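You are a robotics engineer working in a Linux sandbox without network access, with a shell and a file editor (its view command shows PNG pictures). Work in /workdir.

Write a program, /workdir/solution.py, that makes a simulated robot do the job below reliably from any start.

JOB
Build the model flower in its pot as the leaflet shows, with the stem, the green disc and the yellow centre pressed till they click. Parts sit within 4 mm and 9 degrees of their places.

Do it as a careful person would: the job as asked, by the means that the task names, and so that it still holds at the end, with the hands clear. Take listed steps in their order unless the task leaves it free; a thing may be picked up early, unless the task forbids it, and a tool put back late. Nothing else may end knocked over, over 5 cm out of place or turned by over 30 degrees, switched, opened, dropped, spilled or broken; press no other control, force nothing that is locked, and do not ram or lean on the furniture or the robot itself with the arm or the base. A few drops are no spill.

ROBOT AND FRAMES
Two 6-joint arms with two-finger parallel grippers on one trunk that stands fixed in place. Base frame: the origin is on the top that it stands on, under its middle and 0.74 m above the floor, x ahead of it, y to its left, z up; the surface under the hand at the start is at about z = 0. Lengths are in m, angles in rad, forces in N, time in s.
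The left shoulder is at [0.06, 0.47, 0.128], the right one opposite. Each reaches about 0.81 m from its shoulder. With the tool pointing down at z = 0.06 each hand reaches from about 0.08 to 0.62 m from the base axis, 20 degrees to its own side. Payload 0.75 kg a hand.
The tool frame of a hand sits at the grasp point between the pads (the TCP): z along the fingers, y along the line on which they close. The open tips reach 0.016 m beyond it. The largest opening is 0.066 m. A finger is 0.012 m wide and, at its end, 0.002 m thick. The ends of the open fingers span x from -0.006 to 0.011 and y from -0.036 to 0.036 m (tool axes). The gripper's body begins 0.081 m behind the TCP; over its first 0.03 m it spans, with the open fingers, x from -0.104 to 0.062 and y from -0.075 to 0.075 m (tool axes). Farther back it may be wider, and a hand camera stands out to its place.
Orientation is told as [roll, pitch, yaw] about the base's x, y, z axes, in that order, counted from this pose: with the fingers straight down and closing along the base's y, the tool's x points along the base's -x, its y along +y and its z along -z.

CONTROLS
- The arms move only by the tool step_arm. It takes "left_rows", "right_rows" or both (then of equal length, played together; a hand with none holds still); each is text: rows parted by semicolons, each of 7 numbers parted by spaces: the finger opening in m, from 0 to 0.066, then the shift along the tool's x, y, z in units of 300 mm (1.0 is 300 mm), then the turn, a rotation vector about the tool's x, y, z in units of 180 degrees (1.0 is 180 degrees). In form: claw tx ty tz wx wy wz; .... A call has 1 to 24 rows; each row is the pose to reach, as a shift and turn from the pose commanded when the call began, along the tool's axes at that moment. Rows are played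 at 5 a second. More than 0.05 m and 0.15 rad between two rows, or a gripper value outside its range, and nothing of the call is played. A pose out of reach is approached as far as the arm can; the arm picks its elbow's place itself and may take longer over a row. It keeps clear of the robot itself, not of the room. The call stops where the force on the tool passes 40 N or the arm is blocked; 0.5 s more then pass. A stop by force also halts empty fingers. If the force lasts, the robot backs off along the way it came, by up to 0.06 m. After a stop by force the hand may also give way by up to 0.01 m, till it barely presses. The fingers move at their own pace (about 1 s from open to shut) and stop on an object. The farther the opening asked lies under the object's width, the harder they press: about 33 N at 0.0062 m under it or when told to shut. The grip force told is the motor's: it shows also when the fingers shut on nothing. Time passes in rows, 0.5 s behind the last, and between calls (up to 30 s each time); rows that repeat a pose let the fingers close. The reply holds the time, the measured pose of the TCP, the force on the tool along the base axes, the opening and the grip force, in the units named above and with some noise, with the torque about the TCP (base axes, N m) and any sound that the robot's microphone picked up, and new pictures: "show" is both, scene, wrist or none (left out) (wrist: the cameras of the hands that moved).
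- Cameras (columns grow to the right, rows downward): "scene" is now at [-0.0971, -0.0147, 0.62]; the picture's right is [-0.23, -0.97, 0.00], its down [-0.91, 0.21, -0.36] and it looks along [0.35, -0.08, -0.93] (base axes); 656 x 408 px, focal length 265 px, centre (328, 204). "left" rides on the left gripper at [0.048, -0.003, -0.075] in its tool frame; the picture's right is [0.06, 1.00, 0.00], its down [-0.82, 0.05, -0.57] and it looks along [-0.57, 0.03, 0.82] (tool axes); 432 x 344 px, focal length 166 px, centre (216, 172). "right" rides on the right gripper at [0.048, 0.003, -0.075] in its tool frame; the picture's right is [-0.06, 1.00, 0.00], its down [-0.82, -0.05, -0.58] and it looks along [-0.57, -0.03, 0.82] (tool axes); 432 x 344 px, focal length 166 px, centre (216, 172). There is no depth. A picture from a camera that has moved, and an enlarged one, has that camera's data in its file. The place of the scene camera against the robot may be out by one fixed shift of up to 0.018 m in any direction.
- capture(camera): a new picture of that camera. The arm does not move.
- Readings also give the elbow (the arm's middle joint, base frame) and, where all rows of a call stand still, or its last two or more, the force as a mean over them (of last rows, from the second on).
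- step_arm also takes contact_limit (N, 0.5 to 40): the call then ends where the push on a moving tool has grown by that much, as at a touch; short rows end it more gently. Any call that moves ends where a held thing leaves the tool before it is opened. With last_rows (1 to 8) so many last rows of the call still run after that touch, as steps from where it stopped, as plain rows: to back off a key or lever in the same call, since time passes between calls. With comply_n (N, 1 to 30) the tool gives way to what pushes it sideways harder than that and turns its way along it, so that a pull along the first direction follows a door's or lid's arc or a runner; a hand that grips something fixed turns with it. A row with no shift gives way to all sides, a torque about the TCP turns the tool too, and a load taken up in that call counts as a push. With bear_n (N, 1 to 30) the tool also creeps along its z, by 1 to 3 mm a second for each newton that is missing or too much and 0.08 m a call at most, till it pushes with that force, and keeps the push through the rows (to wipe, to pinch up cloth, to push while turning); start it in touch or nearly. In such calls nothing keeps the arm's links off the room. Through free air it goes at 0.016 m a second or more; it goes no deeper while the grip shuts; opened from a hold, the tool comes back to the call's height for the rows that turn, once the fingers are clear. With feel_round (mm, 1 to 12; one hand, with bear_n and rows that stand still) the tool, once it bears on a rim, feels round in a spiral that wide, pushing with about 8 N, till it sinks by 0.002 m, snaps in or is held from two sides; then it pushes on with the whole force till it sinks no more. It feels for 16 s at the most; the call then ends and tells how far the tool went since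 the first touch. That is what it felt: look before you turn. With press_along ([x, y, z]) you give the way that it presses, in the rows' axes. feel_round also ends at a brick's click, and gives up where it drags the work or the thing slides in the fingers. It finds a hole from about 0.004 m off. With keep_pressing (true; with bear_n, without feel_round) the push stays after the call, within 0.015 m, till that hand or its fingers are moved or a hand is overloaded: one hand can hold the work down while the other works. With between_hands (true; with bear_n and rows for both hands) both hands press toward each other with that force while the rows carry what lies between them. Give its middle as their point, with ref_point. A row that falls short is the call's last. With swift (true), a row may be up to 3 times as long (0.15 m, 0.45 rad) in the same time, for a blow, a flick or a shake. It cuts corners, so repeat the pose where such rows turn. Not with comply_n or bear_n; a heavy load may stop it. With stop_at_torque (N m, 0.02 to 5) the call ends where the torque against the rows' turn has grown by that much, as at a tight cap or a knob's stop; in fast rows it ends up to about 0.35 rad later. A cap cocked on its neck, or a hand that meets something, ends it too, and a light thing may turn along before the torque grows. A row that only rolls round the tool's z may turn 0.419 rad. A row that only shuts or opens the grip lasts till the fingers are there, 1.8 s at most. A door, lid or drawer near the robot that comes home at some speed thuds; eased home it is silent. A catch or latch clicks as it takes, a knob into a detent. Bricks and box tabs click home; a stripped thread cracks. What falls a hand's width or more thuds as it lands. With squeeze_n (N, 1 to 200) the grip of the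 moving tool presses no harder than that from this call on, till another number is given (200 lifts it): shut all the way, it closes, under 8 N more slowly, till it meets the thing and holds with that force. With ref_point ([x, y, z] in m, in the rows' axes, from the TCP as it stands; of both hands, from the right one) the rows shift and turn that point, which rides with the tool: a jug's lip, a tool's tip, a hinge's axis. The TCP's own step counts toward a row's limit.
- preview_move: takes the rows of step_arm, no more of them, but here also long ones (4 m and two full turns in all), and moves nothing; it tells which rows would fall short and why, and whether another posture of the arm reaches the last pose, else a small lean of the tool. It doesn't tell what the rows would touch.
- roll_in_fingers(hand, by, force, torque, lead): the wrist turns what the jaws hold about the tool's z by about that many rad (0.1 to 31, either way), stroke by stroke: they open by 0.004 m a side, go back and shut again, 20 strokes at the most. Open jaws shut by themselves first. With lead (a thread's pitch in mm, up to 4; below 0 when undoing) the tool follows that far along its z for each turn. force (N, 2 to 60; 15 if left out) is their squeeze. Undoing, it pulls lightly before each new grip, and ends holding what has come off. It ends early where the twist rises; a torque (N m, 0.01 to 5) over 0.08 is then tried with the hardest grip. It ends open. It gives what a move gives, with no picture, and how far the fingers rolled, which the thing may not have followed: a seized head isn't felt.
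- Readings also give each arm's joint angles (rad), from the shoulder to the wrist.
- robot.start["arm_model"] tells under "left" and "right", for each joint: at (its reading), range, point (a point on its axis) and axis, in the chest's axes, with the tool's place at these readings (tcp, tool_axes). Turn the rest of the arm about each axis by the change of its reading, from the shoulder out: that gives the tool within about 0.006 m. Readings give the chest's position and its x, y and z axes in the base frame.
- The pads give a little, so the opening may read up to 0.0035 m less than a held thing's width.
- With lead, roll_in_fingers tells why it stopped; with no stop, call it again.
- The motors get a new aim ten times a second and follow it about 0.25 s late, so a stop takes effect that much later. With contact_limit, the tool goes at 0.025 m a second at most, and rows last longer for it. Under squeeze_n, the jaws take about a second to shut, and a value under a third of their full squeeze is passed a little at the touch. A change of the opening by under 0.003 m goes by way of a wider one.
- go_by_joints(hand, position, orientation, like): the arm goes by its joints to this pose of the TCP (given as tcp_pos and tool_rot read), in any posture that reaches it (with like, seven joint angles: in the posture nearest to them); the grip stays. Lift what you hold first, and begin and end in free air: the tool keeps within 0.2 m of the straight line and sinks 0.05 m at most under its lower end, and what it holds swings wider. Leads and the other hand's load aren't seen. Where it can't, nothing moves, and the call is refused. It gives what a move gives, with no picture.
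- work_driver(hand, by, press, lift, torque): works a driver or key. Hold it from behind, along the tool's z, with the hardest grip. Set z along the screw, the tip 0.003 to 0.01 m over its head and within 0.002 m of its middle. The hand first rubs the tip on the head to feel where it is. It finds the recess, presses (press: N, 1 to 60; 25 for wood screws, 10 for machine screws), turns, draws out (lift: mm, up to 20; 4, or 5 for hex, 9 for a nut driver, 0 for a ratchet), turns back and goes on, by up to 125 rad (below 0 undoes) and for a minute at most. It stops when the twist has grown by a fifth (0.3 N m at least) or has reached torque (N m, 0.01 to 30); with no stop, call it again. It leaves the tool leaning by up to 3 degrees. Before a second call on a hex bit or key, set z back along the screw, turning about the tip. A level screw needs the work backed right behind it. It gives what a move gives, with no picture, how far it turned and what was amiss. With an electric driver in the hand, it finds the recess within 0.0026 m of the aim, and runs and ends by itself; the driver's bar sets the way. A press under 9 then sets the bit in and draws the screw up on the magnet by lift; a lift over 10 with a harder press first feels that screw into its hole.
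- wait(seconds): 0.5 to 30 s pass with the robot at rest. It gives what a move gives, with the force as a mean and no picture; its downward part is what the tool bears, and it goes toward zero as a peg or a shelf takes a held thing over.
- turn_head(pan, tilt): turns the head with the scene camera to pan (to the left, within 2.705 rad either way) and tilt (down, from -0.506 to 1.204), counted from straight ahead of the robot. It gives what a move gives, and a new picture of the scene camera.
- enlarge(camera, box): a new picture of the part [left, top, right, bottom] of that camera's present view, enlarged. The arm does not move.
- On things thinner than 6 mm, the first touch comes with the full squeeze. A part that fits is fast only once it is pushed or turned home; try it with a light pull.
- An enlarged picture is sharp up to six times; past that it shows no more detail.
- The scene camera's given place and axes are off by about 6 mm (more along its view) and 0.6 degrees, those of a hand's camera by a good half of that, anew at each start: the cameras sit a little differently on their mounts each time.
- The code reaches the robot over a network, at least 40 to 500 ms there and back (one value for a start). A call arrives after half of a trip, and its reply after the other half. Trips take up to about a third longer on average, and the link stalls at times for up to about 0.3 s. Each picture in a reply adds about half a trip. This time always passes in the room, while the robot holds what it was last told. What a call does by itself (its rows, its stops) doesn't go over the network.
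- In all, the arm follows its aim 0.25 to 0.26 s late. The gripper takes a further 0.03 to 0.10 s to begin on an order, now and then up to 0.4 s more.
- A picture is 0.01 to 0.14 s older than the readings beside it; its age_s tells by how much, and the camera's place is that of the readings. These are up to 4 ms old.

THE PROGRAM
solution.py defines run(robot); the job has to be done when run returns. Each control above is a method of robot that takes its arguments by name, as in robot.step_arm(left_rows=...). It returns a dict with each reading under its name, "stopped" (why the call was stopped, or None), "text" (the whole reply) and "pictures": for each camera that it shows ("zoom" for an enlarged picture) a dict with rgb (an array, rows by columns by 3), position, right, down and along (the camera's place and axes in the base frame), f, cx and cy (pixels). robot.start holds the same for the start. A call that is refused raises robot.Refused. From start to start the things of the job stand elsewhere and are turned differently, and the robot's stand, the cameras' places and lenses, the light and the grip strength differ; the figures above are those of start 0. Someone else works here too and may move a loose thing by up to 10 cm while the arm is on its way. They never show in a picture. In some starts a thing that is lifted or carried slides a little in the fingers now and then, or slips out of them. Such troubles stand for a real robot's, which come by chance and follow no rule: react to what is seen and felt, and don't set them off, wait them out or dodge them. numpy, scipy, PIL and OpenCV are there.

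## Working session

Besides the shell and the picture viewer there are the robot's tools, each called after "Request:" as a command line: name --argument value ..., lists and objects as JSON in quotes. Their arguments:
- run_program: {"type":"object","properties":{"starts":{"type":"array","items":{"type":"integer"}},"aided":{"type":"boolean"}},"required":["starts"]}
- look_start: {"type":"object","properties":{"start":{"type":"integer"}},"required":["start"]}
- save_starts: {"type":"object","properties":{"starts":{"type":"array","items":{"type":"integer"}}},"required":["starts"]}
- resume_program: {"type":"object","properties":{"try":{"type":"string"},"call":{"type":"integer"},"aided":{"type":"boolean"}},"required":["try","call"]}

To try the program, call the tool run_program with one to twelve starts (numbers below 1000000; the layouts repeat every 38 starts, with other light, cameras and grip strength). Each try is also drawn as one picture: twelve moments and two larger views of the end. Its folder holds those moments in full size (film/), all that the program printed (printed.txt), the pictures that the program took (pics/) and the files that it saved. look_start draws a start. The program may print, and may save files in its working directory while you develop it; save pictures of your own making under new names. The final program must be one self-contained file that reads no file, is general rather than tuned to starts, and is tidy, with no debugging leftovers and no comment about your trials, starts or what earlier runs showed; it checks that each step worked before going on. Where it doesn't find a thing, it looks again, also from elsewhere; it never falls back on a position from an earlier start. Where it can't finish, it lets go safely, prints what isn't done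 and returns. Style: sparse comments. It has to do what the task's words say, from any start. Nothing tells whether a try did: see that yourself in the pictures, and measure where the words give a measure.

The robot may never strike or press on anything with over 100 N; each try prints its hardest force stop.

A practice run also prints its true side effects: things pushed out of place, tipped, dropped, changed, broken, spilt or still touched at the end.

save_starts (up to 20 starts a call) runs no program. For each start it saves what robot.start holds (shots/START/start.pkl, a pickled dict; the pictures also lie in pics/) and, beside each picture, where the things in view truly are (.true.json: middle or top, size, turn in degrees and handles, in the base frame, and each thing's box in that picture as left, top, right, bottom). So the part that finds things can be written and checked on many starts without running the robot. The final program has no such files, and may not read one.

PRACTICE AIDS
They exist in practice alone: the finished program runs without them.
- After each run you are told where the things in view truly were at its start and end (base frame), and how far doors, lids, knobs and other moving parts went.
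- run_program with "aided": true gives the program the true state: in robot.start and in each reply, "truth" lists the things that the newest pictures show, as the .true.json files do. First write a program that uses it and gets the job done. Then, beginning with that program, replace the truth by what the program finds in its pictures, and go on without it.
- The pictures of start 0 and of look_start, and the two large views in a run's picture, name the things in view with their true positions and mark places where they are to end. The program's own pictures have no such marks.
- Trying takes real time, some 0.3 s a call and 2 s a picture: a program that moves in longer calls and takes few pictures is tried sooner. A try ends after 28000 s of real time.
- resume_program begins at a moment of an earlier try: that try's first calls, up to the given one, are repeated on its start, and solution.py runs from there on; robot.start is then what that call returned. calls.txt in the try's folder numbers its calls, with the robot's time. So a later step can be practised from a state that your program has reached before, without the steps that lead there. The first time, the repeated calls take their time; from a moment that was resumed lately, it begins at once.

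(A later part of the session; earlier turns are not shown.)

```bash
cd /workdir; ls; wc -l src/*.py exp/*.py tools/*.py; cat src/a_kin.py src/b_shape.py
```

```text
exp
mk.sh
pics
runs
shots
solution.py
src
src_023
start0
tmp
tools
   157 src/a_kin.py
    78 src/b_shape.py
    72 src/c_parts.py
   355 src/d_vision.py
   197 src/e_arm.py
   121 src/f_plan.py
   265 src/g_survey.py
   262 src/h_holds.py
   460 src/i_job.py
    61 exp/base.py
   102 exp/base2.py
    24 exp/dev.py
    25 exp/e1.py
    28 exp/e2.py
    36 exp/e24.py
    34 exp/e3.py
    32 exp/e4.py
    51 exp/e5.py
    15 exp/e6.py
    33 exp/e7.py
    29 exp/e8.py
    26 exp/e9.py
    81 exp/trace.py
    19 tools/builders.py
     4 tools/ed.py
    17 tools/fake.py
    32 tools/lg.py
    96 tools/lib.py
    14 tools/mont.py
    21 tools/rect.py
  2747 total
"""Builds the model flower: stem, leaves, disc, petals and centre, each steered in by camera."""
import collections
import contextlib
import dataclasses
import functools
import heapq
import itertools

import cv2
import numpy as np
from scipy.optimize import linear_sum_assignment
from scipy.spatial import ConvexHull
from scipy.spatial.transform import Rotation

MM, DEG = 1e-3, np.pi / 180
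EX, EY, EZ = np.eye(3)
HANDS = ('left', 'right')
SIDE = {'left': 1, 'right': -1}
OTHER = {'left': 'right', 'right': 'left'}
NEAR, FAR, WIDE = -0.13, 0.69, 0.62


# ---------------------------------------------------------------- poses

def norm(v):
    return float(np.linalg.norm(v))


def unit(v):
    v = np.asarray(v, float)
    return v / (np.linalg.norm(v, axis=-1, keepdims=True) + 1e-12)


def wrap(a):
    return (a + np.pi) % (2 * np.pi) - np.pi


def rot(v):
    return cv2.Rodrigues(np.asarray(v, float))[0]


def rotvec(R):
    return Rotation.from_matrix(R[:3, :3]).as_rotvec()


def pose(R=None, p=None):
    T = np.eye(4)
    if R is not None:
        T[:3, :3] = R
    if p is not None:
        T[:3, 3] = p
    return T


def shift(x=0.0, y=0.0, z=0.0):
    return pose(p=(x, y, z))


def turn(axis, angle):
    return pose(rot(np.asarray(axis) * angle))


def inv(T):
    return pose(T[:3, :3].T, -T[:3, :3].T @ T[:3, 3])


def apply(T, P):
    return np.asarray(P) @ T[:3, :3].T + T[:3, 3]


def blend(A, B, s):
    R = A[:3, :3] @ rot(s * rotvec(A[:3, :3].T @ B[:3, :3]))
    return pose(R, A[:3, 3] + s * (B[:3, 3] - A[:3, 3]))


def gap(A, B):
    return norm(A[:3, 3] - B[:3, 3]), norm(rotvec(A[:3, :3].T @ B[:3, :3]))


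def tilt_of(T):
    return float(np.arccos(np.clip(T[2, 2], -1, 1)))


def yaw_of(T):
    return float(np.arctan2(T[1, 0], T[0, 0]))


def upright(p, yaw):
    return pose(rot(EZ * yaw), p)


# ---------------------------------------------------------------- arm kinematics

UPPER, CRANK, FORE, WRIST = 0.3, 0.0595, 0.3, 0.1998
Q_LOW = np.array([-3.054, -1.815, 0.035, -3.054, 0.15, -3.054])
Q_HIGH = np.array([3.054, 1.221, 3.106, 3.054, 2.199, 3.054])


def shoulder(hand):
    return np.array([0.06, 0.47 * SIDE[hand], 0.128])


def chain(hand, q):
    """Tool pose, elbow and wrist for six joint angles."""
    R = rot(EZ * q[0]) @ rot(EY * q[1])
    elbow = shoulder(hand) + R @ [CRANK, 0, UPPER]
    R = R @ rot(EY * q[2])
    wrist = elbow + R[:, 2] * FORE
    R = R @ rot(EZ * q[3]) @ rot(EY * q[4]) @ rot(EZ * q[5])
    return pose(R, wrist + R[:, 2] * WRIST), elbow, wrist


def fk(hand, q):
    return chain(hand, q)[0]


def ik(hand, T, margin=0.03):
    """Elbow-up joint angles for a tool pose, or None."""
    w = T[:3, 3] - T[:3, 2] * WRIST - shoulder(hand)
    r, upper = np.hypot(w[0], w[1]), np.hypot(UPPER, CRANK)
    c = (w @ w - upper ** 2 - FORE ** 2) / (2 * upper * FORE)
    if abs(c) > 1 - margin or r < 0.05:
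        return None
    bend, crank = np.arccos(c), np.arctan2(CRANK, UPPER)
    q0 = np.arctan2(w[1], w[0])
    q1 = np.arctan2(r, w[2]) - np.arctan2(FORE * np.sin(bend), upper + FORE * c) - crank
    q2 = bend + crank
    M = (rot(EZ * q0) @ rot(EY * (q1 + q2))).T @ T[:3, :3]
    q3, q4 = np.arctan2(M[1, 2], M[0, 2]), np.arccos(np.clip(M[2, 2], -1, 1))
    q5 = np.arctan2(M[2, 1], -M[2, 0])
    q = np.array([q0, q1, q2, q3, q4, q5])
    return q if np.all(q > Q_LOW + margin) and np.all(q < Q_HIGH - margin) else None


DOWN = np.diag([-1.0, 1.0, -1.0])


def read_pose(reply, hand):
    R = Rotation.from_euler('xyz', reply[hand + '_tool_rot']).as_matrix() @ DOWN
    return pose(R, reply[hand + '_tcp_pos'])


def jacobian(hand, q):
    T = fk(hand, q)
    moved = [fk(hand, q + d) for d in np.eye(6) * 1e-5]
    return np.array([np.r_[U[:3, 3] - T[:3, 3], rotvec(U[:3, :3] @ T[:3, :3].T)] for U in moved]).T / 1e-5


def read_joints(reply, hand):
    """Joint angles, sharpened by the finer reading of the tool's pose."""
    s = -SIDE[hand]
    q = np.array(reply[hand + '_joint angles'])[[0, 1, 3, 4, 5, 6]] * [s, 1, 1, s, 1, s]
    T, U = fk(hand, q), read_pose(reply, hand)
    weight = np.array([5, 5, 5, 0.5, 0.5, 0.5])
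    J = jacobian(hand, q) * weight[:, None]
    error = np.r_[U[:3, 3] - T[:3, 3], rotvec(U[:3, :3] @ T[:3, :3].T)] * weight
    return q + np.linalg.solve(J.T @ J + np.eye(6), J.T @ error)


# ---------------------------------------------------------------- shapes (sizes in mm)

class Shape:
    """A union of convex pieces, with its colour, its holes and the faces that lack the colour."""

    def __init__(self, pieces, tint=None, holes=(), step=4, bare=()):
        self.pieces = [np.asarray(p, float) * MM for p in pieces]
        self.holes = [np.asarray(h, float) * MM for h in holes]
        self.bare = [np.asarray(b, float) * MM for b in bare]
        self.tint, self.step = tint, step * MM
        self.points = np.vstack(self.pieces)
        self.low, self.high = self.points.min(0), self.points.max(0)
        self.middle = (self.low + self.high) / 2
        self.radius = np.linalg.norm(self.points - self.middle, axis=1).max()
        planes = [np.unique(ConvexHull(p).equations.round(6), axis=0) for p in self.pieces]
        self.planes = np.vstack(planes).astype(np.float32)
        self.starts = np.cumsum([0] + [len(p) for p in planes[:-1]])

    def distance(self, P):
        """Lower bound of each point's distance; negative inside."""
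        d = self.planes[:, :3] @ P.T.astype(np.float32) + self.planes[:, 3:]
        return np.min([part.max(0) for part in np.split(d, self.starts[1:])], axis=0)

    def hides(self, eye, P, grow=0.0, first=0):
        """Which of the points P lie behind the shape, seen from eye."""
        slope = self.planes[:, :3] @ (P - eye).T
        slope[np.abs(slope) < 1e-12] = 1e-12
        t = (grow - self.planes[:, :3] @ eye - self.planes[:, 3])[:, None] / slope
        enter = np.maximum.reduceat(np.where(slope < 0, t, 0), self.starts)
        leave = np.minimum.reduceat(np.where(slope > 0, t, 1), self.starts)
        return (enter < np.minimum(leave, 1))[first:].any(0)

    def dots(self):
        """Points spread over the surface."""
        found, step = [], self.step
        for piece in self.pieces:
            for tri in piece[ConvexHull(piece).simplices]:
                n = int(2 * np.linalg.norm(tri - np.roll(tri, 1, 0), axis=1).max() / step) + 1
                i, j = np.triu_indices(n + 1)
                found.append(np.c_[i, j - i, n - j] / n @ tri)
        P = np.vstack([self.points] + found)
        P = P[self.distance(P) > -0.2 * MM]
        P = P[np.unique(np.round(P / step), axis=0, return_index=True)[1]]
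        corners = np.unique(np.round(self.points / step * 3), axis=0, return_index=True)[1]
        return np.unique(np.vstack([P, self.points[corners]]), axis=0)


def box(x0, x1, y0, y1, z0, z1, bevel=0.0):
    P = np.array(list(itertools.product((x0, x1), (y0, y1), (z0, z1))), float)
    if not bevel:
        return P
    inward = np.sign(P.mean(0) - P) * bevel
    return np.vstack([P + inward * (1 - e) for e in np.eye(3)])


def ring(r, z, n=48):
    a = np.arange(n) * 2 * np.pi / n
    return np.c_[r * np.cos(a), r * np.sin(a), np.full(n, z)]


def lathe(*profile, n=48):
    return np.vstack([ring(r, z, n) for r, z in profile])


def slot(x, length, width, z, angle=0.0):
    a, b = length / 2, width / 2
    return apply(turn(EZ, angle), [(x + a, b, z), (x - a, b, z), (x - a, -b, z), (x + a, -b, z)])


def blade(tip, slope, thick, stations):
    """A flat blade; stations are (distance from the tip, half width)."""
    c, s = np.cos(slope * DEG), np.sin(slope * DEG)
    cuts = [[(tip[0] - d * c + t * s, side * w, tip[1] - d * s - t * c) for side in (-1, 1) for t in (0, thick)]
            for d, w in stations]
    return [a + b for a, b in zip(cuts, cuts[1:])]
```

```bash
cd /workdir; cat src/c_parts.py src/d_vision.py
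```

```text
SOIL, STEM_LENGTH, DISC_RISE = 65.3, 106.6, 28.7
LEAF_PLACE, PETAL_PLACE = 27.5, 21.05

POT = Shape([lathe((48.3, 66), (49, 65.3), (49, 50.5)), lathe((46.4, 50.5), (39.9, 0))], 'clay',
            [slot(0, 10.5, 10.5, SOIL)] + [slot(LEAF_PLACE, 10.5, 6.55, SOIL, a) for a in (0, np.pi)],
            step=5, bare=[ring(45, SOIL)])
STEM = Shape([lathe((7.2, 0), (7.8, 0.8), (7.9, STEM_LENGTH - 0.7), (7.3, STEM_LENGTH), n=32),
              box(-5, 5, -5, 5, -14.8, 1, 0.6), box(-4, 4, -4, 4, STEM_LENGTH - 1, 119.2, 0.6)], 'green')
LEAF = Shape([box(-4.9, 4.9, -3, 3, -15.3, 0.5, 0.6), box(-6.75, 6.75, -5, 5, 0, 15.3, 1)]
             + blade((70.1, 67.7), 38, 3.5, zip((86, 81.7, 76.5, 70.5, 63.6, 56.8, 50, 43, 36, 28.4, 19, 9.5, 0), (
                 4.9, 5.3, 8.2, 11.45, 14.2, 16.05, 16.9, 16.8, 16, 14.1, 10.7, 6.1, 0.3))), 'green')
DISC = Shape([lathe((28.3, 0), (29, -0.7), (29, -11.2), (28.3, -11.9)), lathe((4.5, 0), (4.5, 8.7), (3.7, 9.5), n=20),
              lathe((11.5, -11.8), (8.85, -DISC_RISE), n=24)], 'green',
             [slot(PETAL_PLACE, 7.9, 5.5, 0, k * np.pi / 4) for k in range(8)] + [slot(0, 8.8, 8.8, -DISC_RISE)[::-1]])
PETAL = Shape([box(-3.5, 3.5, -2.3, 2.3, -10, 0.5, 0.3), box(-4, 8.7, -4.72, 4.72, 0, 3.8, 0.4)]
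              + blade((63.5, 14.5), 11.1, 3.07, zip([57.5] + list(np.linspace(54.4, 0, 13)[1:]), (
                  4.45, 4.69, 6.82, 8.76, 10.43, 11.82, 12.75, 13.23, 13.2, 12.26, 10.54, 7.4, 0.31))), 'pink')
CENTRE = Shape([lathe((10.95, 0), (10.95, 6.5), n=24),
                lathe((23, 6), (23, 15.6), (21.5, 16.9), (16, 20), (9, 21.3), (1, 22), n=36)],
               'yellow', [ring(5, 0, 16)[::-1]])
NAMES = {STEM: 'stem', LEAF: 'leaf', DISC: 'disc', PETAL: 'petal', CENTRE: 'centre'}
COUNTS = {STEM: 1, LEAF: 2, DISC: 1, PETAL: 8, CENTRE: 1}
# What each part goes into, and its places there.
BASES = {STEM: POT, LEAF: POT, DISC: STEM, PETAL: DISC, CENTRE: DISC}
SEATS = {shape: [turn(EZ, 2 * np.pi * k / ways) @ shift(out * MM, 0, up * MM) for k in range(ways)]
         for shape, ways, out, up in ((STEM, 4, 0, SOIL - 0.7), (LEAF, 2, LEAF_PLACE, SOIL - 0.7),
                                      (DISC, 4, 0, STEM_LENGTH + DISC_RISE), (PETAL, 8, PETAL_PLACE, 0),
                                      (CENTRE, 12, 0, 0))}
# How far above its place a part begins to enter.
ENTRY = {STEM: 14.8 * MM, LEAF: 15.3 * MM, DISC: 12.6 * MM, PETAL: 10 * MM, CENTRE: 9.5 * MM}
CLICKING = (STEM, DISC, CENTRE)
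# The ways a part can lie, as (roll, pitch); the usual one comes first.
RESTS = {shape: [turn(EX, roll * DEG) @ turn(EY, pitch * DEG) for roll, pitch in ways] for shape, ways in {
    STEM: ((0, 90), (0, 0)),
    LEAF: ((0, 50), (180, 34), (75, 42), (-75, 42)),
    DISC: ((0, 0), (0, 42), (0, 90), (0, 160)),
    PETAL: ((0, 18), (180, 8), (85, 12), (-85, 12), (45, 16), (-45, 16)),
    CENTRE: ((0, 0), (0, 26), (0, 90), (0, 180))}.items()}


def board(*stands):
    """A parts board with its rim, petal stands and other stands (x, y, length, width, height)."""
    stands += tuple(s for x in (-79.5, -26.5, 26.5, 79.5) for s in ((x, -101, 15, 17, 18), (x, -59, 5, 2, 22)))
    stands += tuple(s for k in (-1, 1) for s in ((113 * k, 0, 4, 260, 9), (0, 128 * k, 230, 4, 9)))
    return Shape([box(x - a / 2, x + a / 2, y - b / 2, y + b / 2, 0, h)
                  for x, y, a, b, h in ((0, 0, 230, 260, 6),) + stands], 'grey', step=4)


BOARDS = (board((-68, 18, 16, 19, 24), (60, 60, 20, 20, 24)), board((71, 18, 16, 19, 24), (-58, 60, 7, 7, 12)))
STEM_STAND = shift(60 * MM, 60 * MM, 23.3 * MM)
LEAFLET = Shape([np.vstack([box(-210, 210, -97, 97, 0, 6), box(-210, 210, 52, 60, 260, 265)])], 'paper', step=18)

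WEDGE = [(x, y, 16) for x in (-2, 8) for y in (0, 1.05)] + [(x, y, -25) for x in (-16.6, 15.6) for y in (4, 21.25)]
KNUCKLE = [box(-22, 21, 4, 26, -42, -24), box(-31, 31, 5, 29, -66, -42), box(-22, 22, 5, 29, -82, -66)]
TIPS, KNUCKLES, FINGERS = ({s: Shape([np.multiply(p, (1, s, 1)) for p in pieces], 'black', step=6) for s in (1, -1)}
                           for pieces in ([WEDGE], [np.vstack(KNUCKLE[:2])], [WEDGE] + KNUCKLE))
PALM = Shape([box(-20, 29, -76, 76, -110, -81), box(29, 66, -11, 11, -102, -80), box(-42, 12, -22, 22, -145, -92),
              box(-122, -42, -25, 25, -150, -100), box(-38, 38, -38, 38, -225, -145)], step=14)
UPPER_LINK = Shape([box(-30, 30, -50, 50, -20, 320), box(0, 85, -50, 50, 265, 330)], step=25)
FORE_LINK = Shape([box(-38, 38, -50, 50, -25, 270)], step=22)
PLATE = Shape([[(x, s * y, z) for x, y in ((98.5, 48.3), (42, 102), (-42, 102), (-89, 55.5))
                for s in (1, -1) for z in (0, 18)]], 'black', step=12)
TURRET = Shape([lathe((80, 18), (80, 80), (62, 150), n=12), box(-190, -60, -64, 64, 0, 75)], step=20)
MAST = Shape([lathe((58, 0), (45, 50), n=12), np.vstack([box(-35, 25, -26, 26, 0, 30), box(-220, -150, -26, 26, 390, 400)])],
             step=20)
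# The arms refuse to come closer to the robot itself than this.
BASE_FENCE = Shape([PLATE.points / MM * (1.06, 1.06, 5), lathe((90, 90), (76, 160), n=12), box(-195, 0, -70, 70, 0, 85)],
                   step=9)
MAST_FENCE = Shape([lathe((70, 0), (58, 60), n=12), box(-250, -20, -70, 70, 540, 700),
                    np.vstack([box(-45, 38, -38, 38, 0, 35), box(-230, -137, -38, 38, 395, 405)])], step=14)


# ---------------------------------------------------------------- pictures

def ramp(x, lo, hi):
    return np.clip((x - lo) / (hi - lo), 0, 1)


def camera_pose(picture):
    u, _, vt = np.linalg.svd(np.c_[picture['right'], picture['down'], picture['along']])
    return pose(u @ vt, picture['position'])


class Node:
    """A pose relative to a parent, with a shape if it can be seen."""

    def __init__(self, T=None, parent=None, shape=None):
        self.T = np.eye(4) if T is None else T.copy()
        self.parent, self.shape = parent, shape

    @property
    def world(self):
        return self.T.copy() if self.parent is None else self.parent.world @ self.T

    @property
    def middle(self):
        return apply(self.world, self.shape.middle)

    def put(self, world):
        self.T = world.copy() if self.parent is None else inv(self.parent.world) @ world

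    def attach(self, parent):
        world, self.parent = self.world, parent
        self.put(world)

    def follows(self, node):
        return self is node or (self.parent is not None and self.parent.follows(node))


class View:
    """A picture and the node of the camera that took it."""

    def __init__(self, picture, eye):
        self.eye = eye
        self.rgb = np.asarray(picture['rgb'], np.float32)
        self.h, self.w = self.rgb.shape[:2]
        self.f, self.c = picture['f'], np.array([picture['cx'], picture['cy']]) - 0.5
        self.maps = {}

    def pixels(self, P):
        return self.f * P[..., :2] / np.maximum(P[..., 2:], 1e-3) + self.c

    def project(self, world):
        return self.pixels(apply(inv(self.eye.world), world))

    def seen(self, node):
        return inv(self.eye.world) @ node.world

    def scale(self, node):
        return self.f / max(apply(self.seen(node), node.shape.middle)[2], 0.03)

    def on_plane(self, uv, z):
        C = self.eye.world
        uv = (np.asarray(uv, float) - self.c) / self.f
        ray = np.concatenate([uv, np.ones_like(uv[..., :1])], -1) @ C[:3, :3].T
        return C[:3, 3] + ray * (z - C[2, 3]) / np.minimum(ray[..., 2:], -1e-3)

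    def inside(self, uv, margin=0):
        return np.all((uv >= margin) & (uv <= np.array([self.w, self.h]) - 1 - margin), axis=-1)

    def sample(self, image, uv):
        uv = uv.astype(np.float32)
        return cv2.remap(image, uv[..., 0], uv[..., 1], cv2.INTER_LINEAR, borderMode=cv2.BORDER_REPLICATE)

    def shrunk(self, k):
        rgb = cv2.resize(self.rgb[:self.h // k * k, :self.w // k * k], None, fx=1 / k, fy=1 / k,
                         interpolation=cv2.INTER_AREA)
        cx, cy = (self.c + 0.5) / k
        return View({'rgb': rgb, 'f': self.f / k, 'cx': cx, 'cy': cy}, self.eye)

    def overhead(self, cell=0.004):
        """The table as this camera would see it when looking straight down."""
        x, y = np.mgrid[FAR:NEAR:-cell, WIDE:-WIDE:-cell]
        rgb = self.sample(self.rgb, self.project(np.stack([x, y, 0 * x], -1)))
        p = self.eye.world[:3, 3]
        return View({'rgb': rgb, 'f': p[2] / cell, 'cx': (WIDE - p[1]) / cell + 0.5, 'cy': (FAR - p[0]) / cell + 0.5},
                    Node(pose(-np.c_[EY, EX, EZ], p)))

    def tint(self, name):
        """How much each pixel has the named colour, from 0 to 1."""
        if name not in self.maps:
            r, g, b = cv2.split(cv2.GaussianBlur(self.rgb, (0, 0), 0.7))
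            red, blue = np.log((r + 6) / (g + 6)), np.log((b + 6) / (g + 6))
            self.maps[name] = TINTS[name](red, blue, np.maximum(r, g)).astype(np.float32)
        return self.maps[name]

    def hollows(self, size):
        """How much darker each pixel is than its surroundings, from 0 to 1."""
        size = 4 * int(size / 4) + 5
        if size not in self.maps:
            grey = cv2.GaussianBlur(self.rgb[..., :2].mean(2), (0, 0), 0.7)
            around = cv2.morphologyEx(grey, cv2.MORPH_CLOSE, np.ones((size, size), np.uint8))
            self.maps[size] = ramp((grey + 2) / (around + 2), 0.84, 0.6).astype(np.float32)
        return self.maps[size]

    def hulls(self, node):
        T = self.seen(node)
        for piece in node.shape.pieces:
            P = apply(T, piece)
            if P[:, 2].max() > 0.01:
                uv = np.clip(self.pixels(P), -2e4, 2e4)
                order = cv2.convexHull(uv.astype(np.float32), returnPoints=False)[:, 0]
                yield piece[order], uv[order]

    def facing(self, node, loops):
        T = self.seen(node)
        eye = inv(T)[:3, 3]
        return [(h, np.clip(self.pixels(apply(T, h)), -2e4, 2e4)) for h in loops
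                if unit(np.cross(h[1] - h[0], h[2] - h[1])) @ unit(eye - h[0]) > 0.2]

    def paint(self, loops):
        image = np.zeros((self.h, self.w), np.uint8)
        for _, uv in loops:
            cv2.fillConvexPoly(image, np.round(uv * 16).astype(np.int32), 1, cv2.LINE_8, 4)
        return image

    def mask(self, nodes):
        return self.paint(hull for node in nodes for hull in self.hulls(node))

    def coloured(self, nodes):
        return self.mask(nodes) * (1 - self.paint(b for node in nodes for b in self.facing(node, node.shape.bare)))

    def holes(self, nodes):
        return self.paint(hole for node in nodes for hole in self.facing(node, node.shape.holes))


TINTS = {
    'pink': lambda r, b, v: ramp(r + b, 0.11 - 0.07 * ramp(v, 190, 250), 0.24 - 0.14 * ramp(v, 190, 250))
    * ramp(b + 0.27 * r, -0.11, -0.04) * ramp(v, 25, 45),
    'green': lambda r, b, v: ramp(-r - b, 0.42 - 0.12 * ramp(v, 220, 255), 0.66 - 0.2 * ramp(v, 220, 255))
    * ramp(-r, 0.02, 0.1),
    'yellow': lambda r, b, v: ramp(-b - 1.4 * r, 0.2, 0.42) * ramp(r, -0.08, -0.02) * ramp(-b, 0.33, 0.5),
    'clay': lambda r, b, v: ramp(r - b, 0.6 - 0.33 * ramp(v, 200, 248), 0.8 - 0.4 * ramp(v, 200, 248))
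    * ramp(-b - 0.3 * r, 0, 0.08) * ramp(-b - 1.4 * r, 0.2, 0.05),
    'grey': lambda r, b, v: ramp(np.abs(r + b), 0.16, 0.08) * ramp(np.abs(r - b - 0.12), 0.4, 0.3),
    'paper': lambda r, b, v: ramp(np.abs(r + b), 0.16, 0.08) * ramp(v, 135, 170),
    'black': lambda r, b, v: ramp(v, 120, 80) * ramp(np.abs(r + b), 0.25, 0.15),
}


def hidden(eye, P, blockers, grow=0.0):
    """Which world points cannot be seen from eye."""
    out = np.zeros(len(P), bool)
    length = np.linalg.norm(P - eye, axis=1)
    ray = (P - eye) / length[:, None]
    for node in blockers:
        T = node.world
        to = apply(T, node.shape.middle) - eye
        along = np.clip(ray @ to, 0, length)
        near = ~out & (np.linalg.norm(to - ray * along[:, None], axis=1) < node.shape.radius + grow)
        if near.any():
            out[near] = node.shape.hides(apply(inv(T), eye), apply(inv(T), P[near]), grow)
    return out


# ---------------------------------------------------------------- fitting shapes to pictures

def along_loops(loops, spacing):
    """Evenly spread points on closed outlines, with outward normals in the picture."""
    A = np.vstack([P for P, _ in loops])
    B = np.vstack([np.roll(P, -1, 0) for P, _ in loops])
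    d = np.vstack([(np.roll(uv, -1, 0) - uv) * np.sign(cv2.contourArea(uv.astype(np.float32), True))
                   for _, uv in loops])
    length = np.minimum(np.linalg.norm(d, axis=1), 900)
    ends = np.cumsum(length)
    s = np.arange(spacing / 2, ends[-1], spacing)
    i = np.searchsorted(ends, s)
    return B[i] + (A[i] - B[i]) * ((ends[i] - s) / length[i])[:, None], unit(d[i, ::-1] * [1, -1])


def trace(view, tint, uv, normal, reach):
    """Offset along each normal to where the tint ends, and how clear that edge is."""
    side = 3 if reach < 12 else 5
    steps = np.arange(-reach - side, reach + side) + 0.5
    across = uv[:, None] + normal[:, None] * steps[:, None]
    total = np.cumsum(np.pad(view.sample(tint, across), ((0, 0), (1, 0))), 1)
    within = (total[:, side:-side] - total[:, :-2 * side]) / side
    drop = within - (total[:, 2 * side:] - total[:, side:-side]) / side
    if reach < 7:
        rgb = np.log(view.sample(view.rgb, across) + 20)
        contrast = np.linalg.norm(rgb[:, 1:-4] + rgb[:, 2:-3] - rgb[:, 3:-2] - rgb[:, 4:-1], axis=2)
        drop += (0.15 + 0.3 * within) * contrast / (contrast + 0.25)
    offsets = np.arange(-reach, reach + 1)
    best = np.argmax(drop * (1 - 0.35 * np.abs(offsets) / reach), 1)
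    clear, offset = drop[np.arange(len(uv)), best], offsets[best].astype(float)
    if reach < 12:
        for half in (2.5, 2.0):
            fine = np.linspace(-half, half, 9)
            rgb = view.sample(view.rgb, uv[:, None] + normal[:, None] * (offset[:, None] + fine)[..., None])
            change = rgb[:, -1] - rgb[:, 0]
            slope = np.maximum(np.einsum('nkc,nc->nk', np.diff(rgb, axis=1), change), 0) ** 2 + 1e-6
            offset += slope @ (fine[1:] + fine[:-1]) / 2 / slope.sum(1)
    return offset, ramp(clear, 0.15, 0.5)


class Sight:
    """The edges of one shape in one picture."""

    def __init__(self, view, node, blockers=(), grow=0.6 * MM):
        self.view, self.node, self.grow = view, node, grow
        self.blockers = [b for b in blockers if b is not node and b is not view.eye.parent]
        self.sets = []

    def outlines(self, spacing):
        view, shape, T = self.view, self.node.shape, self.view.seen(self.node)
        hulls = list(view.hulls(self.node))
        if not hulls:
            return
        P, normal = along_loops(hulls, spacing)
        uv = view.pixels(apply(T, P))
        keep = view.inside(uv, 4)
        out = np.round(uv[keep] + 1.8 * normal[keep]).astype(int)
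        keep[keep] = view.mask([self.node])[out[:, 1], out[:, 0]] == 0
        yield P[keep], normal[keep], view.tint(shape.tint)
        holes = view.facing(self.node, shape.holes)
        if holes:
            P, normal = along_loops(holes, spacing * 0.6)
            keep = view.inside(view.pixels(apply(T, P)), 4) & ~shape.hides(inv(T)[:3, 3], P, -0.1 * MM, 1)
            corners = np.vstack([h for h, _ in holes if len(h) == 4] + [np.ones(3)])
            keep &= np.linalg.norm(P[:, None] - corners, axis=2).min(1) > 0.8 * MM
            yield P[keep], normal[keep], view.hollows(15 * MM * view.scale(self.node))

    def measure(self, reach):
        view, self.sets = self.view, []
        for P, normal, tint in self.outlines(3.5 if reach < 8 else 6):
            keep = ~hidden(view.eye.world[:3, 3], apply(self.node.world, P), self.blockers, self.grow)
            if keep.sum() > 2:
                P, normal = P[keep], normal[keep]
                uv = view.pixels(apply(view.seen(self.node), P))
                offset, clear = trace(view, tint, uv, normal, reach)
                self.sets.append((P, normal, uv + normal * offset[:, None], clear))

    def errors(self):
        T = self.view.seen(self.node)
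        return [((self.view.pixels(apply(T, P)) - edge) * normal).sum(1) for P, normal, edge, _ in self.sets]

    def matches(self, tolerance=1.2):
        """For the silhouette and the holes: how well each point lies on an edge."""
        return [(s[3] > 0.3) / (1 + (e / tolerance) ** 4) for s, e in zip(self.sets, self.errors())]

    def score(self, tolerance=1.2):
        found = np.concatenate(self.matches(tolerance) + [np.zeros(3)])
        return float(found.mean())


def step_of(T0, T):
    D = inv(T0) @ T
    return np.r_[D[:3, 3], rotvec(D)]


def slack(mm, deg):
    """A prior's weight matrix from standard deviations along and about the node's own axes."""
    return np.diag(1 / np.r_[np.ones(3) * mm * MM, np.ones(3) * deg * DEG])


def fit(sights, free, reaches=(10, 6, 4, 3), prior=None):
    """Move the free nodes (node: prior weights) until the shapes lie on the edges."""
    nodes = list(free)
    prior = {node: (prior or {}).get(node, node.T).copy() for node in nodes}
    size = 6 * len(nodes)
    for reach in reaches:
        for sight in sights:
            sight.measure(reach)
        for soft in (0.6 * reach, 0.35 * reach, 0.22 * reach):
            H, g = np.zeros((size, size)), np.zeros(size)
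            for k, node in enumerate(nodes):
                part, W = slice(6 * k, 6 * k + 6), free[node].T @ free[node]
                H[part, part] += W
                g[part] += W @ step_of(prior[node], node.T)
            for sight in sights:
                C = sight.view.eye.world
                for (P, normal, _, clear), error in zip(sight.sets, sight.errors()):
                    X = apply(sight.node.world, P)
                    c = apply(inv(C), X)
                    pull = np.c_[normal, -(normal * c[:, :2]).sum(1) / c[:, 2]] * sight.view.f / c[:, 2:]
                    pull = pull @ C[:3, :3].T
                    J = np.zeros((len(P), size))
                    for k, node in enumerate(nodes):
                        sign = sight.node.follows(node) - sight.view.eye.follows(node)
                        if sign:
                            N = node.world
                            J[:, 6 * k:6 * k + 3] = sign * pull @ N[:3, :3]
                            J[:, 6 * k + 3:6 * k + 6] = sign * np.cross(X - N[:3, 3], pull) @ N[:3, :3]
                    w = clear / (1 + (error / soft) ** 2) ** 2 / (0.3 * reach) ** 2
                    # All edges of a set may be off by one common fraction of a pixel.
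                    common, total = w @ J, w.sum() + 1 / 0.3 ** 2
                    H += (J.T * w) @ J - np.outer(common, common) / total
                    g += (J.T * w) @ error - common * (w @ error) / total
            step = -np.linalg.solve(H, g) if size else g
            for node, d in zip(nodes, step.reshape(-1, 6)):
                d = d / max(1, norm(d[3:]) / 0.25)
                node.T = node.T @ pose(rot(d[3:]), d[:3])
    return np.linalg.inv(H)


def best_shifts(view, nodes, blockers, reach, count=2):
    """Sideways shifts in the world, up to reach, that lay the nodes on their colours."""
    k = 2
    scale = view.scale(nodes[0])
    pad = int(min(reach * scale, 200) / k) + 1

    def small(image):
        return cv2.resize(image.astype(np.float32), (view.w // k, view.h // k), interpolation=cv2.INTER_AREA)

    def agreement(image, mask):
        mask = small(mask)
        stamp = mask - 0.8 * cv2.GaussianBlur(mask, (0, 0), 5)
        image = np.pad((small(image) - 0.3) * known, pad)
        return cv2.matchTemplate(image, cv2.GaussianBlur(stamp, (0, 0), 1.5), cv2.TM_CCORR)

    known = 1 - small(view.mask(blockers))
    total = agreement(view.hollows(15 * MM * scale), view.holes(nodes))
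    for tint in {node.shape.tint for node in nodes}:
        total += agreement(view.tint(tint), view.coloured([node for node in nodes if node.shape.tint == tint]))
    v, u = np.mgrid[-pad:pad + 1, -pad:pad + 1]
    total -= (0.15 * np.abs(total).max() + 1e-3) * (u ** 2 + v ** 2) / pad ** 2
    peaks = np.flatnonzero(total == cv2.dilate(total, np.ones((9, 9), np.uint8)))
    return [view.eye.world[:3, :2] @ [u.flat[i], v.flat[i]] * k / scale
            for i in peaks[np.argsort(-total.flat[peaks])[:count]]]


def tally(sights, tolerance=1.2):
    """The share of all the sights' points that lie on an edge."""
    return float(np.concatenate([m for s in sights for m in s.matches(tolerance)] + [np.zeros(8)]).mean())


def lock_on(targets, mover, blockers, reach, weights):
    """Move what carries the nodes or the camera until each target (view, nodes, what is in front) matches."""
    groups = [[Sight(view, node, blockers) for node in nodes] for view, nodes, _ in targets]
    shifts = [[d if nodes[0].follows(mover) else -d for d in best_shifts(view, nodes, front, reach)]
              for view, nodes, front in targets]
    sideways = [view.eye.world[:3, :2] @ view.eye.world[:3, :2].T for view, _, _ in targets]
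    tries = [np.linalg.solve(sideways[i] + sideways[j] + 0.05 * np.eye(3), shifts[i][0] + shifts[j][0])
             for i, j in itertools.combinations(range(len(targets)), 2)]
    start, best = mover.world, (-1, None)
    for d in tries + [found[0] for found in shifts] + [np.zeros(3)] + [d for found in shifts for d in found[1:]]:
        mover.put(pose(p=d) @ start)
        fit(sum(groups, []), {mover: weights}, (14, 8, 5, 3))
        counts = np.array([1 + sum(len(edges[0]) for s in group for edges in s.sets) for group in groups])
        match = np.average([tally(group) for group in groups], weights=counts / (counts + 40))
        best = max(best, (match - 0.05 * (gap(start, mover.world)[0] / reach) ** 2, mover.world), key=lambda b: b[0])
        if best[0] > 0.72:
            break
    mover.put(best[1])
    return best[0]
```

```bash
cd /workdir; cat src/e_arm.py src/f_plan.py
```

```text
# ---------------------------------------------------------------- one arm

class Trouble(Exception):
    pass


TIP = np.array([3, 0, 16]) * MM
FULL_OPEN = 0.066
STIFFNESS = np.array([300, 330, 600, 200, 400, 200])


def sag_and_play(hand, q):
    """How far each joint's command must lead it: against gravity, and against friction."""
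    T, _, wrist = chain(hand, q)
    out = np.array([np.cos(q[0]), np.sin(q[0]), 0])
    load = 53 * (wrist - shoulder(hand)) @ out + 15 * (T[:3, 3] - wrist) @ out - 3
    return np.array([0, -load - 1, -6.5, 0, -1, 0]) * MM, np.array([2, 8.3 + 0.53 * abs(load), 7.3, 2.3, 4, 2]) * MM


class Arm:
    def __init__(self, robot, hand, heard):
        self.robot, self.hand, self.heard = robot, hand, heard
        picture = robot.start['pictures'][hand]
        self.command = read_pose(robot.start, hand)
        self.offset, self.twist, self.bias = np.zeros(3), np.eye(3), np.zeros((2, 6))
        self.zero, self.unsure = np.zeros(6), np.diag((np.array([1, 1, 1, 2, 2, 2]) * DEG) ** 2)
        self.tool = Node(shape=PALM)
        self.eye = Node(inv(self.command) @ camera_pose(picture), self.tool)
        self.lens = View(picture, self.eye)
        self.fingers = [Node(parent=self.tool, shape=FINGERS[s]) for s in (1, -1)]
        self.links = [Node(shape=UPPER_LINK), Node(shape=FORE_LINK)]
        self.base = [Node(pose(p=shoulder(hand) * [1, 1, 0]), shape=shape) for shape in (PLATE, TURRET)]
        self.claw, self.held, self.hold, self.way_out = FULL_OPEN, None, None, None
        self.note(robot.start)

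    @property
    def body(self):
        return [self.tool] + self.fingers + self.links

    @property
    def load(self):
        return [self.held] if self.held else []

    def link_poses(self, q):
        R = rot(EZ * q[0]) @ rot(EY * q[1])
        upper = pose(R, shoulder(self.hand))
        return upper, upper @ pose(rot(EY * q[2]), (CRANK, 0, UPPER))

    def ghost(self, q, opening):
        """The arm's shapes at other joint angles."""
        T = fk(self.hand, q)
        poses = T, T @ shift(y=opening / 2), T @ shift(y=-opening / 2), *self.link_poses(q)
        return [Node(at, shape=node.shape) for at, node in zip(poses, self.body)]

    def note(self, reply):
        self.angles = list(reply[self.hand + '_joint angles'])
        self.q = read_joints(reply, self.hand) + self.zero
        self.read = fk(self.hand, self.q)
        self.opening = reply[self.hand + '_opening']
        self.tool.T = pose(self.twist @ self.read[:3, :3], self.read[:3, 3] + self.offset)
        for finger, s in zip(self.fingers, (1, -1)):
            finger.T = shift(y=s * self.opening / 2)
        for link, T in zip(self.links, self.link_poses(self.q)):
            link.T = T

    def adopt(self):
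        """Keep the difference between the tool as seen and as read."""
        self.offset = self.tool.T[:3, 3] - self.read[:3, 3]
        self.twist = self.tool.T[:3, :3] @ self.read[:3, :3].T

    def learn(self):
        """Put that difference down to the joints' zeros, so that it also serves in other postures."""
        J = jacobian(self.hand, self.q)
        noise = np.diag(np.repeat([2 * MM, 0.8 * DEG], 3) ** 2)
        gain = self.unsure @ J.T @ np.linalg.inv(J @ self.unsure @ J.T + noise)
        change = gain @ np.r_[self.offset, rotvec(self.twist)]
        self.unsure = self.unsure - gain @ J @ self.unsure + np.eye(6) * (0.03 * DEG) ** 2
        self.zero, self.q = self.zero + change, self.q + change
        self.read = fk(self.hand, self.q)
        self.adopt()

    def forget(self):
        self.tool.T, self.bias = self.read.copy(), 0.7 * self.bias
        self.adopt()

    def send(self, poses):
        poses = list(poses)
        while poses:
            rows, last, start = [], self.command, inv(self.command)
            while poses and len(rows) < 21:
                share = 1 / max(max(np.divide(gap(last, poses[0]), (0.048, 0.145))), 1)
                last = poses.pop(0) if share == 1 else blend(last, poses[0], share)
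                D = start @ last
                rows.append(' '.join('%.6f' % v for v in (self.claw, *D[:3, 3] / 0.3, *rotvec(D) / np.pi)))
            reply = self.robot.step_arm(**{self.hand + '_rows': '; '.join(rows)})
            self.command = last
            self.heard(reply)
            if reply['stopped'] or 'out of reach' in reply['text']:
                self.resync()
                raise Trouble('the %s arm %s' % (self.hand, reply['stopped'] or 'fell short'))

    def resync(self):
        """After a stop the commanded pose is unknown, so give an absolute one."""
        for share in (1, 0):
            self.command = fk(self.hand, self.q - self.zero + share * sag_and_play(self.hand, self.q)[0])
            angles = Rotation.from_matrix(self.command[:3, :3] @ DOWN).as_euler('xyz')
            with contextlib.suppress(self.robot.Refused):
                return self.heard(self.robot.go_by_joints(hand=self.hand, position=self.command[:3, 3].tolist(),
                                                          orientation=angles.tolist(), like=self.angles))

    def follow(self, path, dwell=1):
        """Lead the joints along a path, then leave the command where friction holds them; gives their last ways."""
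        poses, last, way = [], self.q, np.zeros(6)
        for q in path:
            sag, play = sag_and_play(self.hand, q) + self.bias
            way = np.clip(way + (q - last) / 0.0008, -1, 1)
            poses.append(fk(self.hand, q - self.zero + sag + way * play))
            last = q
        self.send(poses + poses[-1:] * dwell + [fk(self.hand, q - self.zero + sag)])
        return way

    def travel(self, stops):
        self.follow([q for a, b in zip([self.q] + stops, stops) for q in between(self.hand, a, b, 0.04, 0.135)])

    def line(self, T, step):
        goal = pose(self.twist.T @ T[:3, :3], T[:3, 3] - self.offset)
        n = int(max(np.divide(gap(self.read, goal), (step, 0.1)))) + 1
        path = [ik(self.hand, blend(self.read, goal, (i + 1) / n), 0.002) for i in range(n)]
        if any(q is None for q in path) or np.abs(np.diff([self.q] + path, axis=0)).max() > 0.7:
            raise Trouble('the %s arm cannot reach' % self.hand)
        return path

    def glide(self, T, step=0.015, within=None):
        """Straight to a true tool pose; with within, learn from the miss and correct it unless something blocks."""
        for _ in range(3):
            path = self.line(T, step)
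            way = self.follow(path)
            miss = gap(self.tool.T, T)[0]
            if within is None or miss > 3.5 * MM:
                break
            self.bias += 0.17 * np.array([abs(way), way]) * np.clip(path[-1] - self.q, -0.008, 0.008)
            if miss < within:
                break

    def push(self, T, force):
        """Go to T, bear straight down from there with this force and ease off again."""
        path = self.line(T, 1.2 * MM)
        J = jacobian(self.hand, path[-1])
        lead = -force * (J[2] + np.cross(J[3:].T, T[:3, :3] @ TIP)[:, 2]) / STIFFNESS
        self.follow(path + [path[-1] + lead * s for s in np.linspace(0, 1, int(force / 2) + 2)], 2)

    def grip(self, claw):
        self.claw = float(np.clip(claw, 0, FULL_OPEN))
        self.send([self.command])

    def look(self, point, radius):
        return zoom(self.robot, self.hand, self.lens, point, radius)

    def overview(self):
        return View(self.robot.capture(camera=self.hand)['pictures'][self.hand], self.eye)

    def snapshot(self, point, radius):
        """A picture and the fingers in it, which stay behind when the arm moves on."""
        view, tool = self.look(point, radius), Node(self.tool.T)
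        view.eye = Node(self.eye.T, tool)
        return view, [Node(finger.T, tool, finger.shape) for finger in self.fingers]

    def calibrate(self):
        """Place the hand's camera by where it sees the fingertips."""
        sights = []
        for claw in (0.02, FULL_OPEN):
            self.grip(claw)
            view = self.overview()
            sights += [Sight(view, Node(finger.T, self.tool, TIPS[s]), [Node(finger.T, self.tool, KNUCKLES[s])])
                       for finger, s in zip(self.fingers, (1, -1))]
        self.eye.T[:3, 3] = 0.048, -0.003 * SIDE[self.hand], -0.075
        fit(sights, {self.eye: slack(3, 0.4)}, (16, 12, 8, 5, 3, 3))


def between(hand, a, b, step, angle):
    """Even joint steps from a to b."""
    poses = [fk(hand, a + (b - a) * s) for s in np.linspace(0, 1, 6)]
    worst = np.max([gap(A, B) for A, B in zip(poses, poses[1:])], axis=0)
    n = int(max(*(5 * worst / (step, angle)), np.abs(b - a).max() / 0.25)) + 1
    return [a + (b - a) * (i + 1) / n for i in range(n)]


def zoom(robot, camera, lens, point, radius):
    """An enlarged picture of a ball in the world."""
    P = apply(inv(lens.eye.world), point)
    size = np.array([lens.w, lens.h])
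    half = size / 2 * np.clip(2 * lens.f * radius * norm(P) / max(P[2], 0.02) ** 2 / lens.h, 1 / 6, 1)
    middle = np.clip(lens.pixels(P), half, size - half)
    frame = np.round(np.r_[middle - half, middle + half]).astype(int).tolist()
    return View(robot.enlarge(camera=camera, box=frame)['pictures']['zoom'], lens.eye)


# ---------------------------------------------------------------- keeping clear

class Cloud:
    """Surface points of the things that stand in the way."""

    def __init__(self, nodes):
        P = np.vstack([apply(n.world, n.shape.dots) for n in nodes])
        self.P = P[P[:, 2] > 0.5 * MM]
        self.square = (self.P ** 2).sum(1)

    def near(self, T, shape, reach):
        middle = apply(T, shape.middle)
        P = self.P[self.square - 2 * (self.P @ middle) < (shape.radius + reach) ** 2 - middle @ middle]
        P = (P - T[:3, 3]) @ T[:3, :3]
        return P[np.all((P > shape.low - reach) & (P < shape.high + reach), 1)]

    def room(self, T, shape, flare=0.0, reach=0.03):
        """The shape's distance from points, table and wall; flare asks for more behind the fingertips."""
        x, _, z = apply(T, shape.points).T
        room = min((z - flare * (TIP[2] - shape.points[:, 2])).min(), FAR - x.max())
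        P = self.near(T, shape, reach)
        if len(P):
            room = min(room, (shape.distance(P) - flare * (TIP[2] - P[:, 2])).min())
        return min(room, reach)


@functools.cache
def swept(side, travel):
    """What a finger passes through as it closes by travel (mm)."""
    return Shape([np.vstack([piece / MM, piece / MM - side * travel * EY]) for piece in FINGERS[side].pieces])


class Space:
    """The free room of one arm."""

    def __init__(self, arm, nodes):
        self.arm, self.hand = arm, arm.hand
        own, other = (Node(pose(p=shoulder(h) * [1, 1, 0]), shape=BASE_FENCE) for h in (self.hand, OTHER[self.hand]))
        self.things = Cloud(nodes + [other, Node(shape=MAST_FENCE)])
        self.with_base = Cloud(nodes + [own, other, Node(shape=MAST_FENCE)])

    def hand_room(self, T, opening, closed=1.0, load=None):
        room = self.with_base.room(T, PALM, 0.03)
        for s in (1, -1):
            finger = swept(s, round(max(opening - closed, 0) / 2 / MM))
            room = min(room, self.with_base.room(T @ shift(y=s * opening / 2), finger, 0.03))
        if load:
            room = min(room, self.with_base.room(T @ load.T, load.shape))
        return room

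    def arm_room(self, q):
        upper, fore = self.arm.link_poses(q)
        own = UPPER_LINK.distance(apply(inv(upper) @ fk(self.hand, q), PALM.dots)).min()
        return min(own, self.things.room(upper, UPPER_LINK), self.things.room(fore, FORE_LINK))

    def room(self, q):
        arm = self.arm
        return min(self.hand_room(fk(self.hand, q), max(arm.opening, arm.claw), load=arm.held), self.arm_room(q))

    def route(self, goal, rng):
        """Joint stops that lead to the goal through free air."""
        start, wanted = self.arm.q, 0.02
        ends = [(fk(self.hand, q), self.room(q) - 0.002) for q in (start, goal)]

        def free(q):
            T = fk(self.hand, q)
            need = min([wanted] + [room + 0.12 * np.dot(gap(T, end), (1, 0.1)) for end, room in ends])
            return self.room(q) > need

        def clear(a, b):
            path = between(self.hand, a, b, 0.015, 0.1)
            return all(free(q) for k in (0, 2, 1, 3) for q in path[k::4])

        def raised(q):
            T = fk(self.hand, q)
            home = unit((shoulder(self.hand) - T[:3, 3]) * [1, 1, 0])
            found = (ik(self.hand, pose(p=EZ * up + home * back) @ T)
                     for up, back in ((0.05, 0), (0.04, 0.07), (0.12, 0), (0.11, 0.1), (0.2, 0), (0.2, 0.13)))
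            return [r for r in found if r is not None and np.abs(r - q).max() < 2]

        def length(stops):
            return sum(norm((b - a) * [3, 3, 2, 1, 1, 0.7]) for a, b in zip([start] + stops, stops))

        if clear(start, goal):
            return [goal]
        firsts = [[]] + [[q] for q in raised(start) if clear(start, q)]
        lasts = [[goal]] + [[q, goal] for q in raised(goal) if clear(q, goal)]
        for first, last in sorted(itertools.product(firsts, lasts), key=lambda p: length(p[0] + p[1]))[1:]:
            if clear(([start] + first)[-1], last[0]):
                return first + last
        for _ in range(300):
            first, last = firsts[rng.integers(len(firsts))], lasts[rng.integers(len(lasts))]
            a, b = ([start] + first)[-1], last[0]
            via = a + (b - a) * rng.uniform(0, 1, 6) + rng.normal([0, -0.3, 0, 0, 0, 0], 0.25)
            via = np.clip(via, Q_LOW + 0.1, Q_HIGH - 0.1)
            if free(via):
                out, on = clear(a, via), clear(via, b)
                if out and on:
                    return first + [via] + last
                firsts += [first + [via]] * out
                lasts += [[via] + last] * on
        raise Trouble('no free way for the %s arm' % self.hand)

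    def lookouts(self, marks, blockers, elevation, distances, avoid, whim):
        """Joint angles, best first, from which the hand's camera sees the marks across the directions to avoid."""
        arm, focus = self.arm, marks.mean(0)
        options = []
        for a, rise, distance in itertools.product(np.arange(0, 360, 20) * DEG, (0, -10, 12, 25), distances):
            e = (elevation + rise) * DEG
            out = np.array([np.cos(a) * np.cos(e), np.sin(a) * np.cos(e), np.sin(e)])
            right = np.array([-np.sin(a), np.cos(a), 0])
            C = pose(np.c_[right, np.cross(right, out), -out], focus + distance * out)
            cost = (12 * hidden(C[:3, 3], marks, blockers, MM).mean() + sum(3 * (out @ d) ** 2 for d in avoid)
                    + abs(rise) / 15 + 10 * distance + whim())
            for roll, dip in itertools.product((0, 50, -50, 100, -100, 180), (24, -5)):
                q = ik(self.hand, C @ turn(EZ, roll * DEG) @ turn(EX, -dip * DEG) @ inv(arm.eye.T), 0.08)
                if q is not None:
                    options.append((cost + 0.4 * norm(q - arm.q), q))
        return (q for _, q in sorted(options, key=lambda o: o[0]) if self.room(q) > 0.022)
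```

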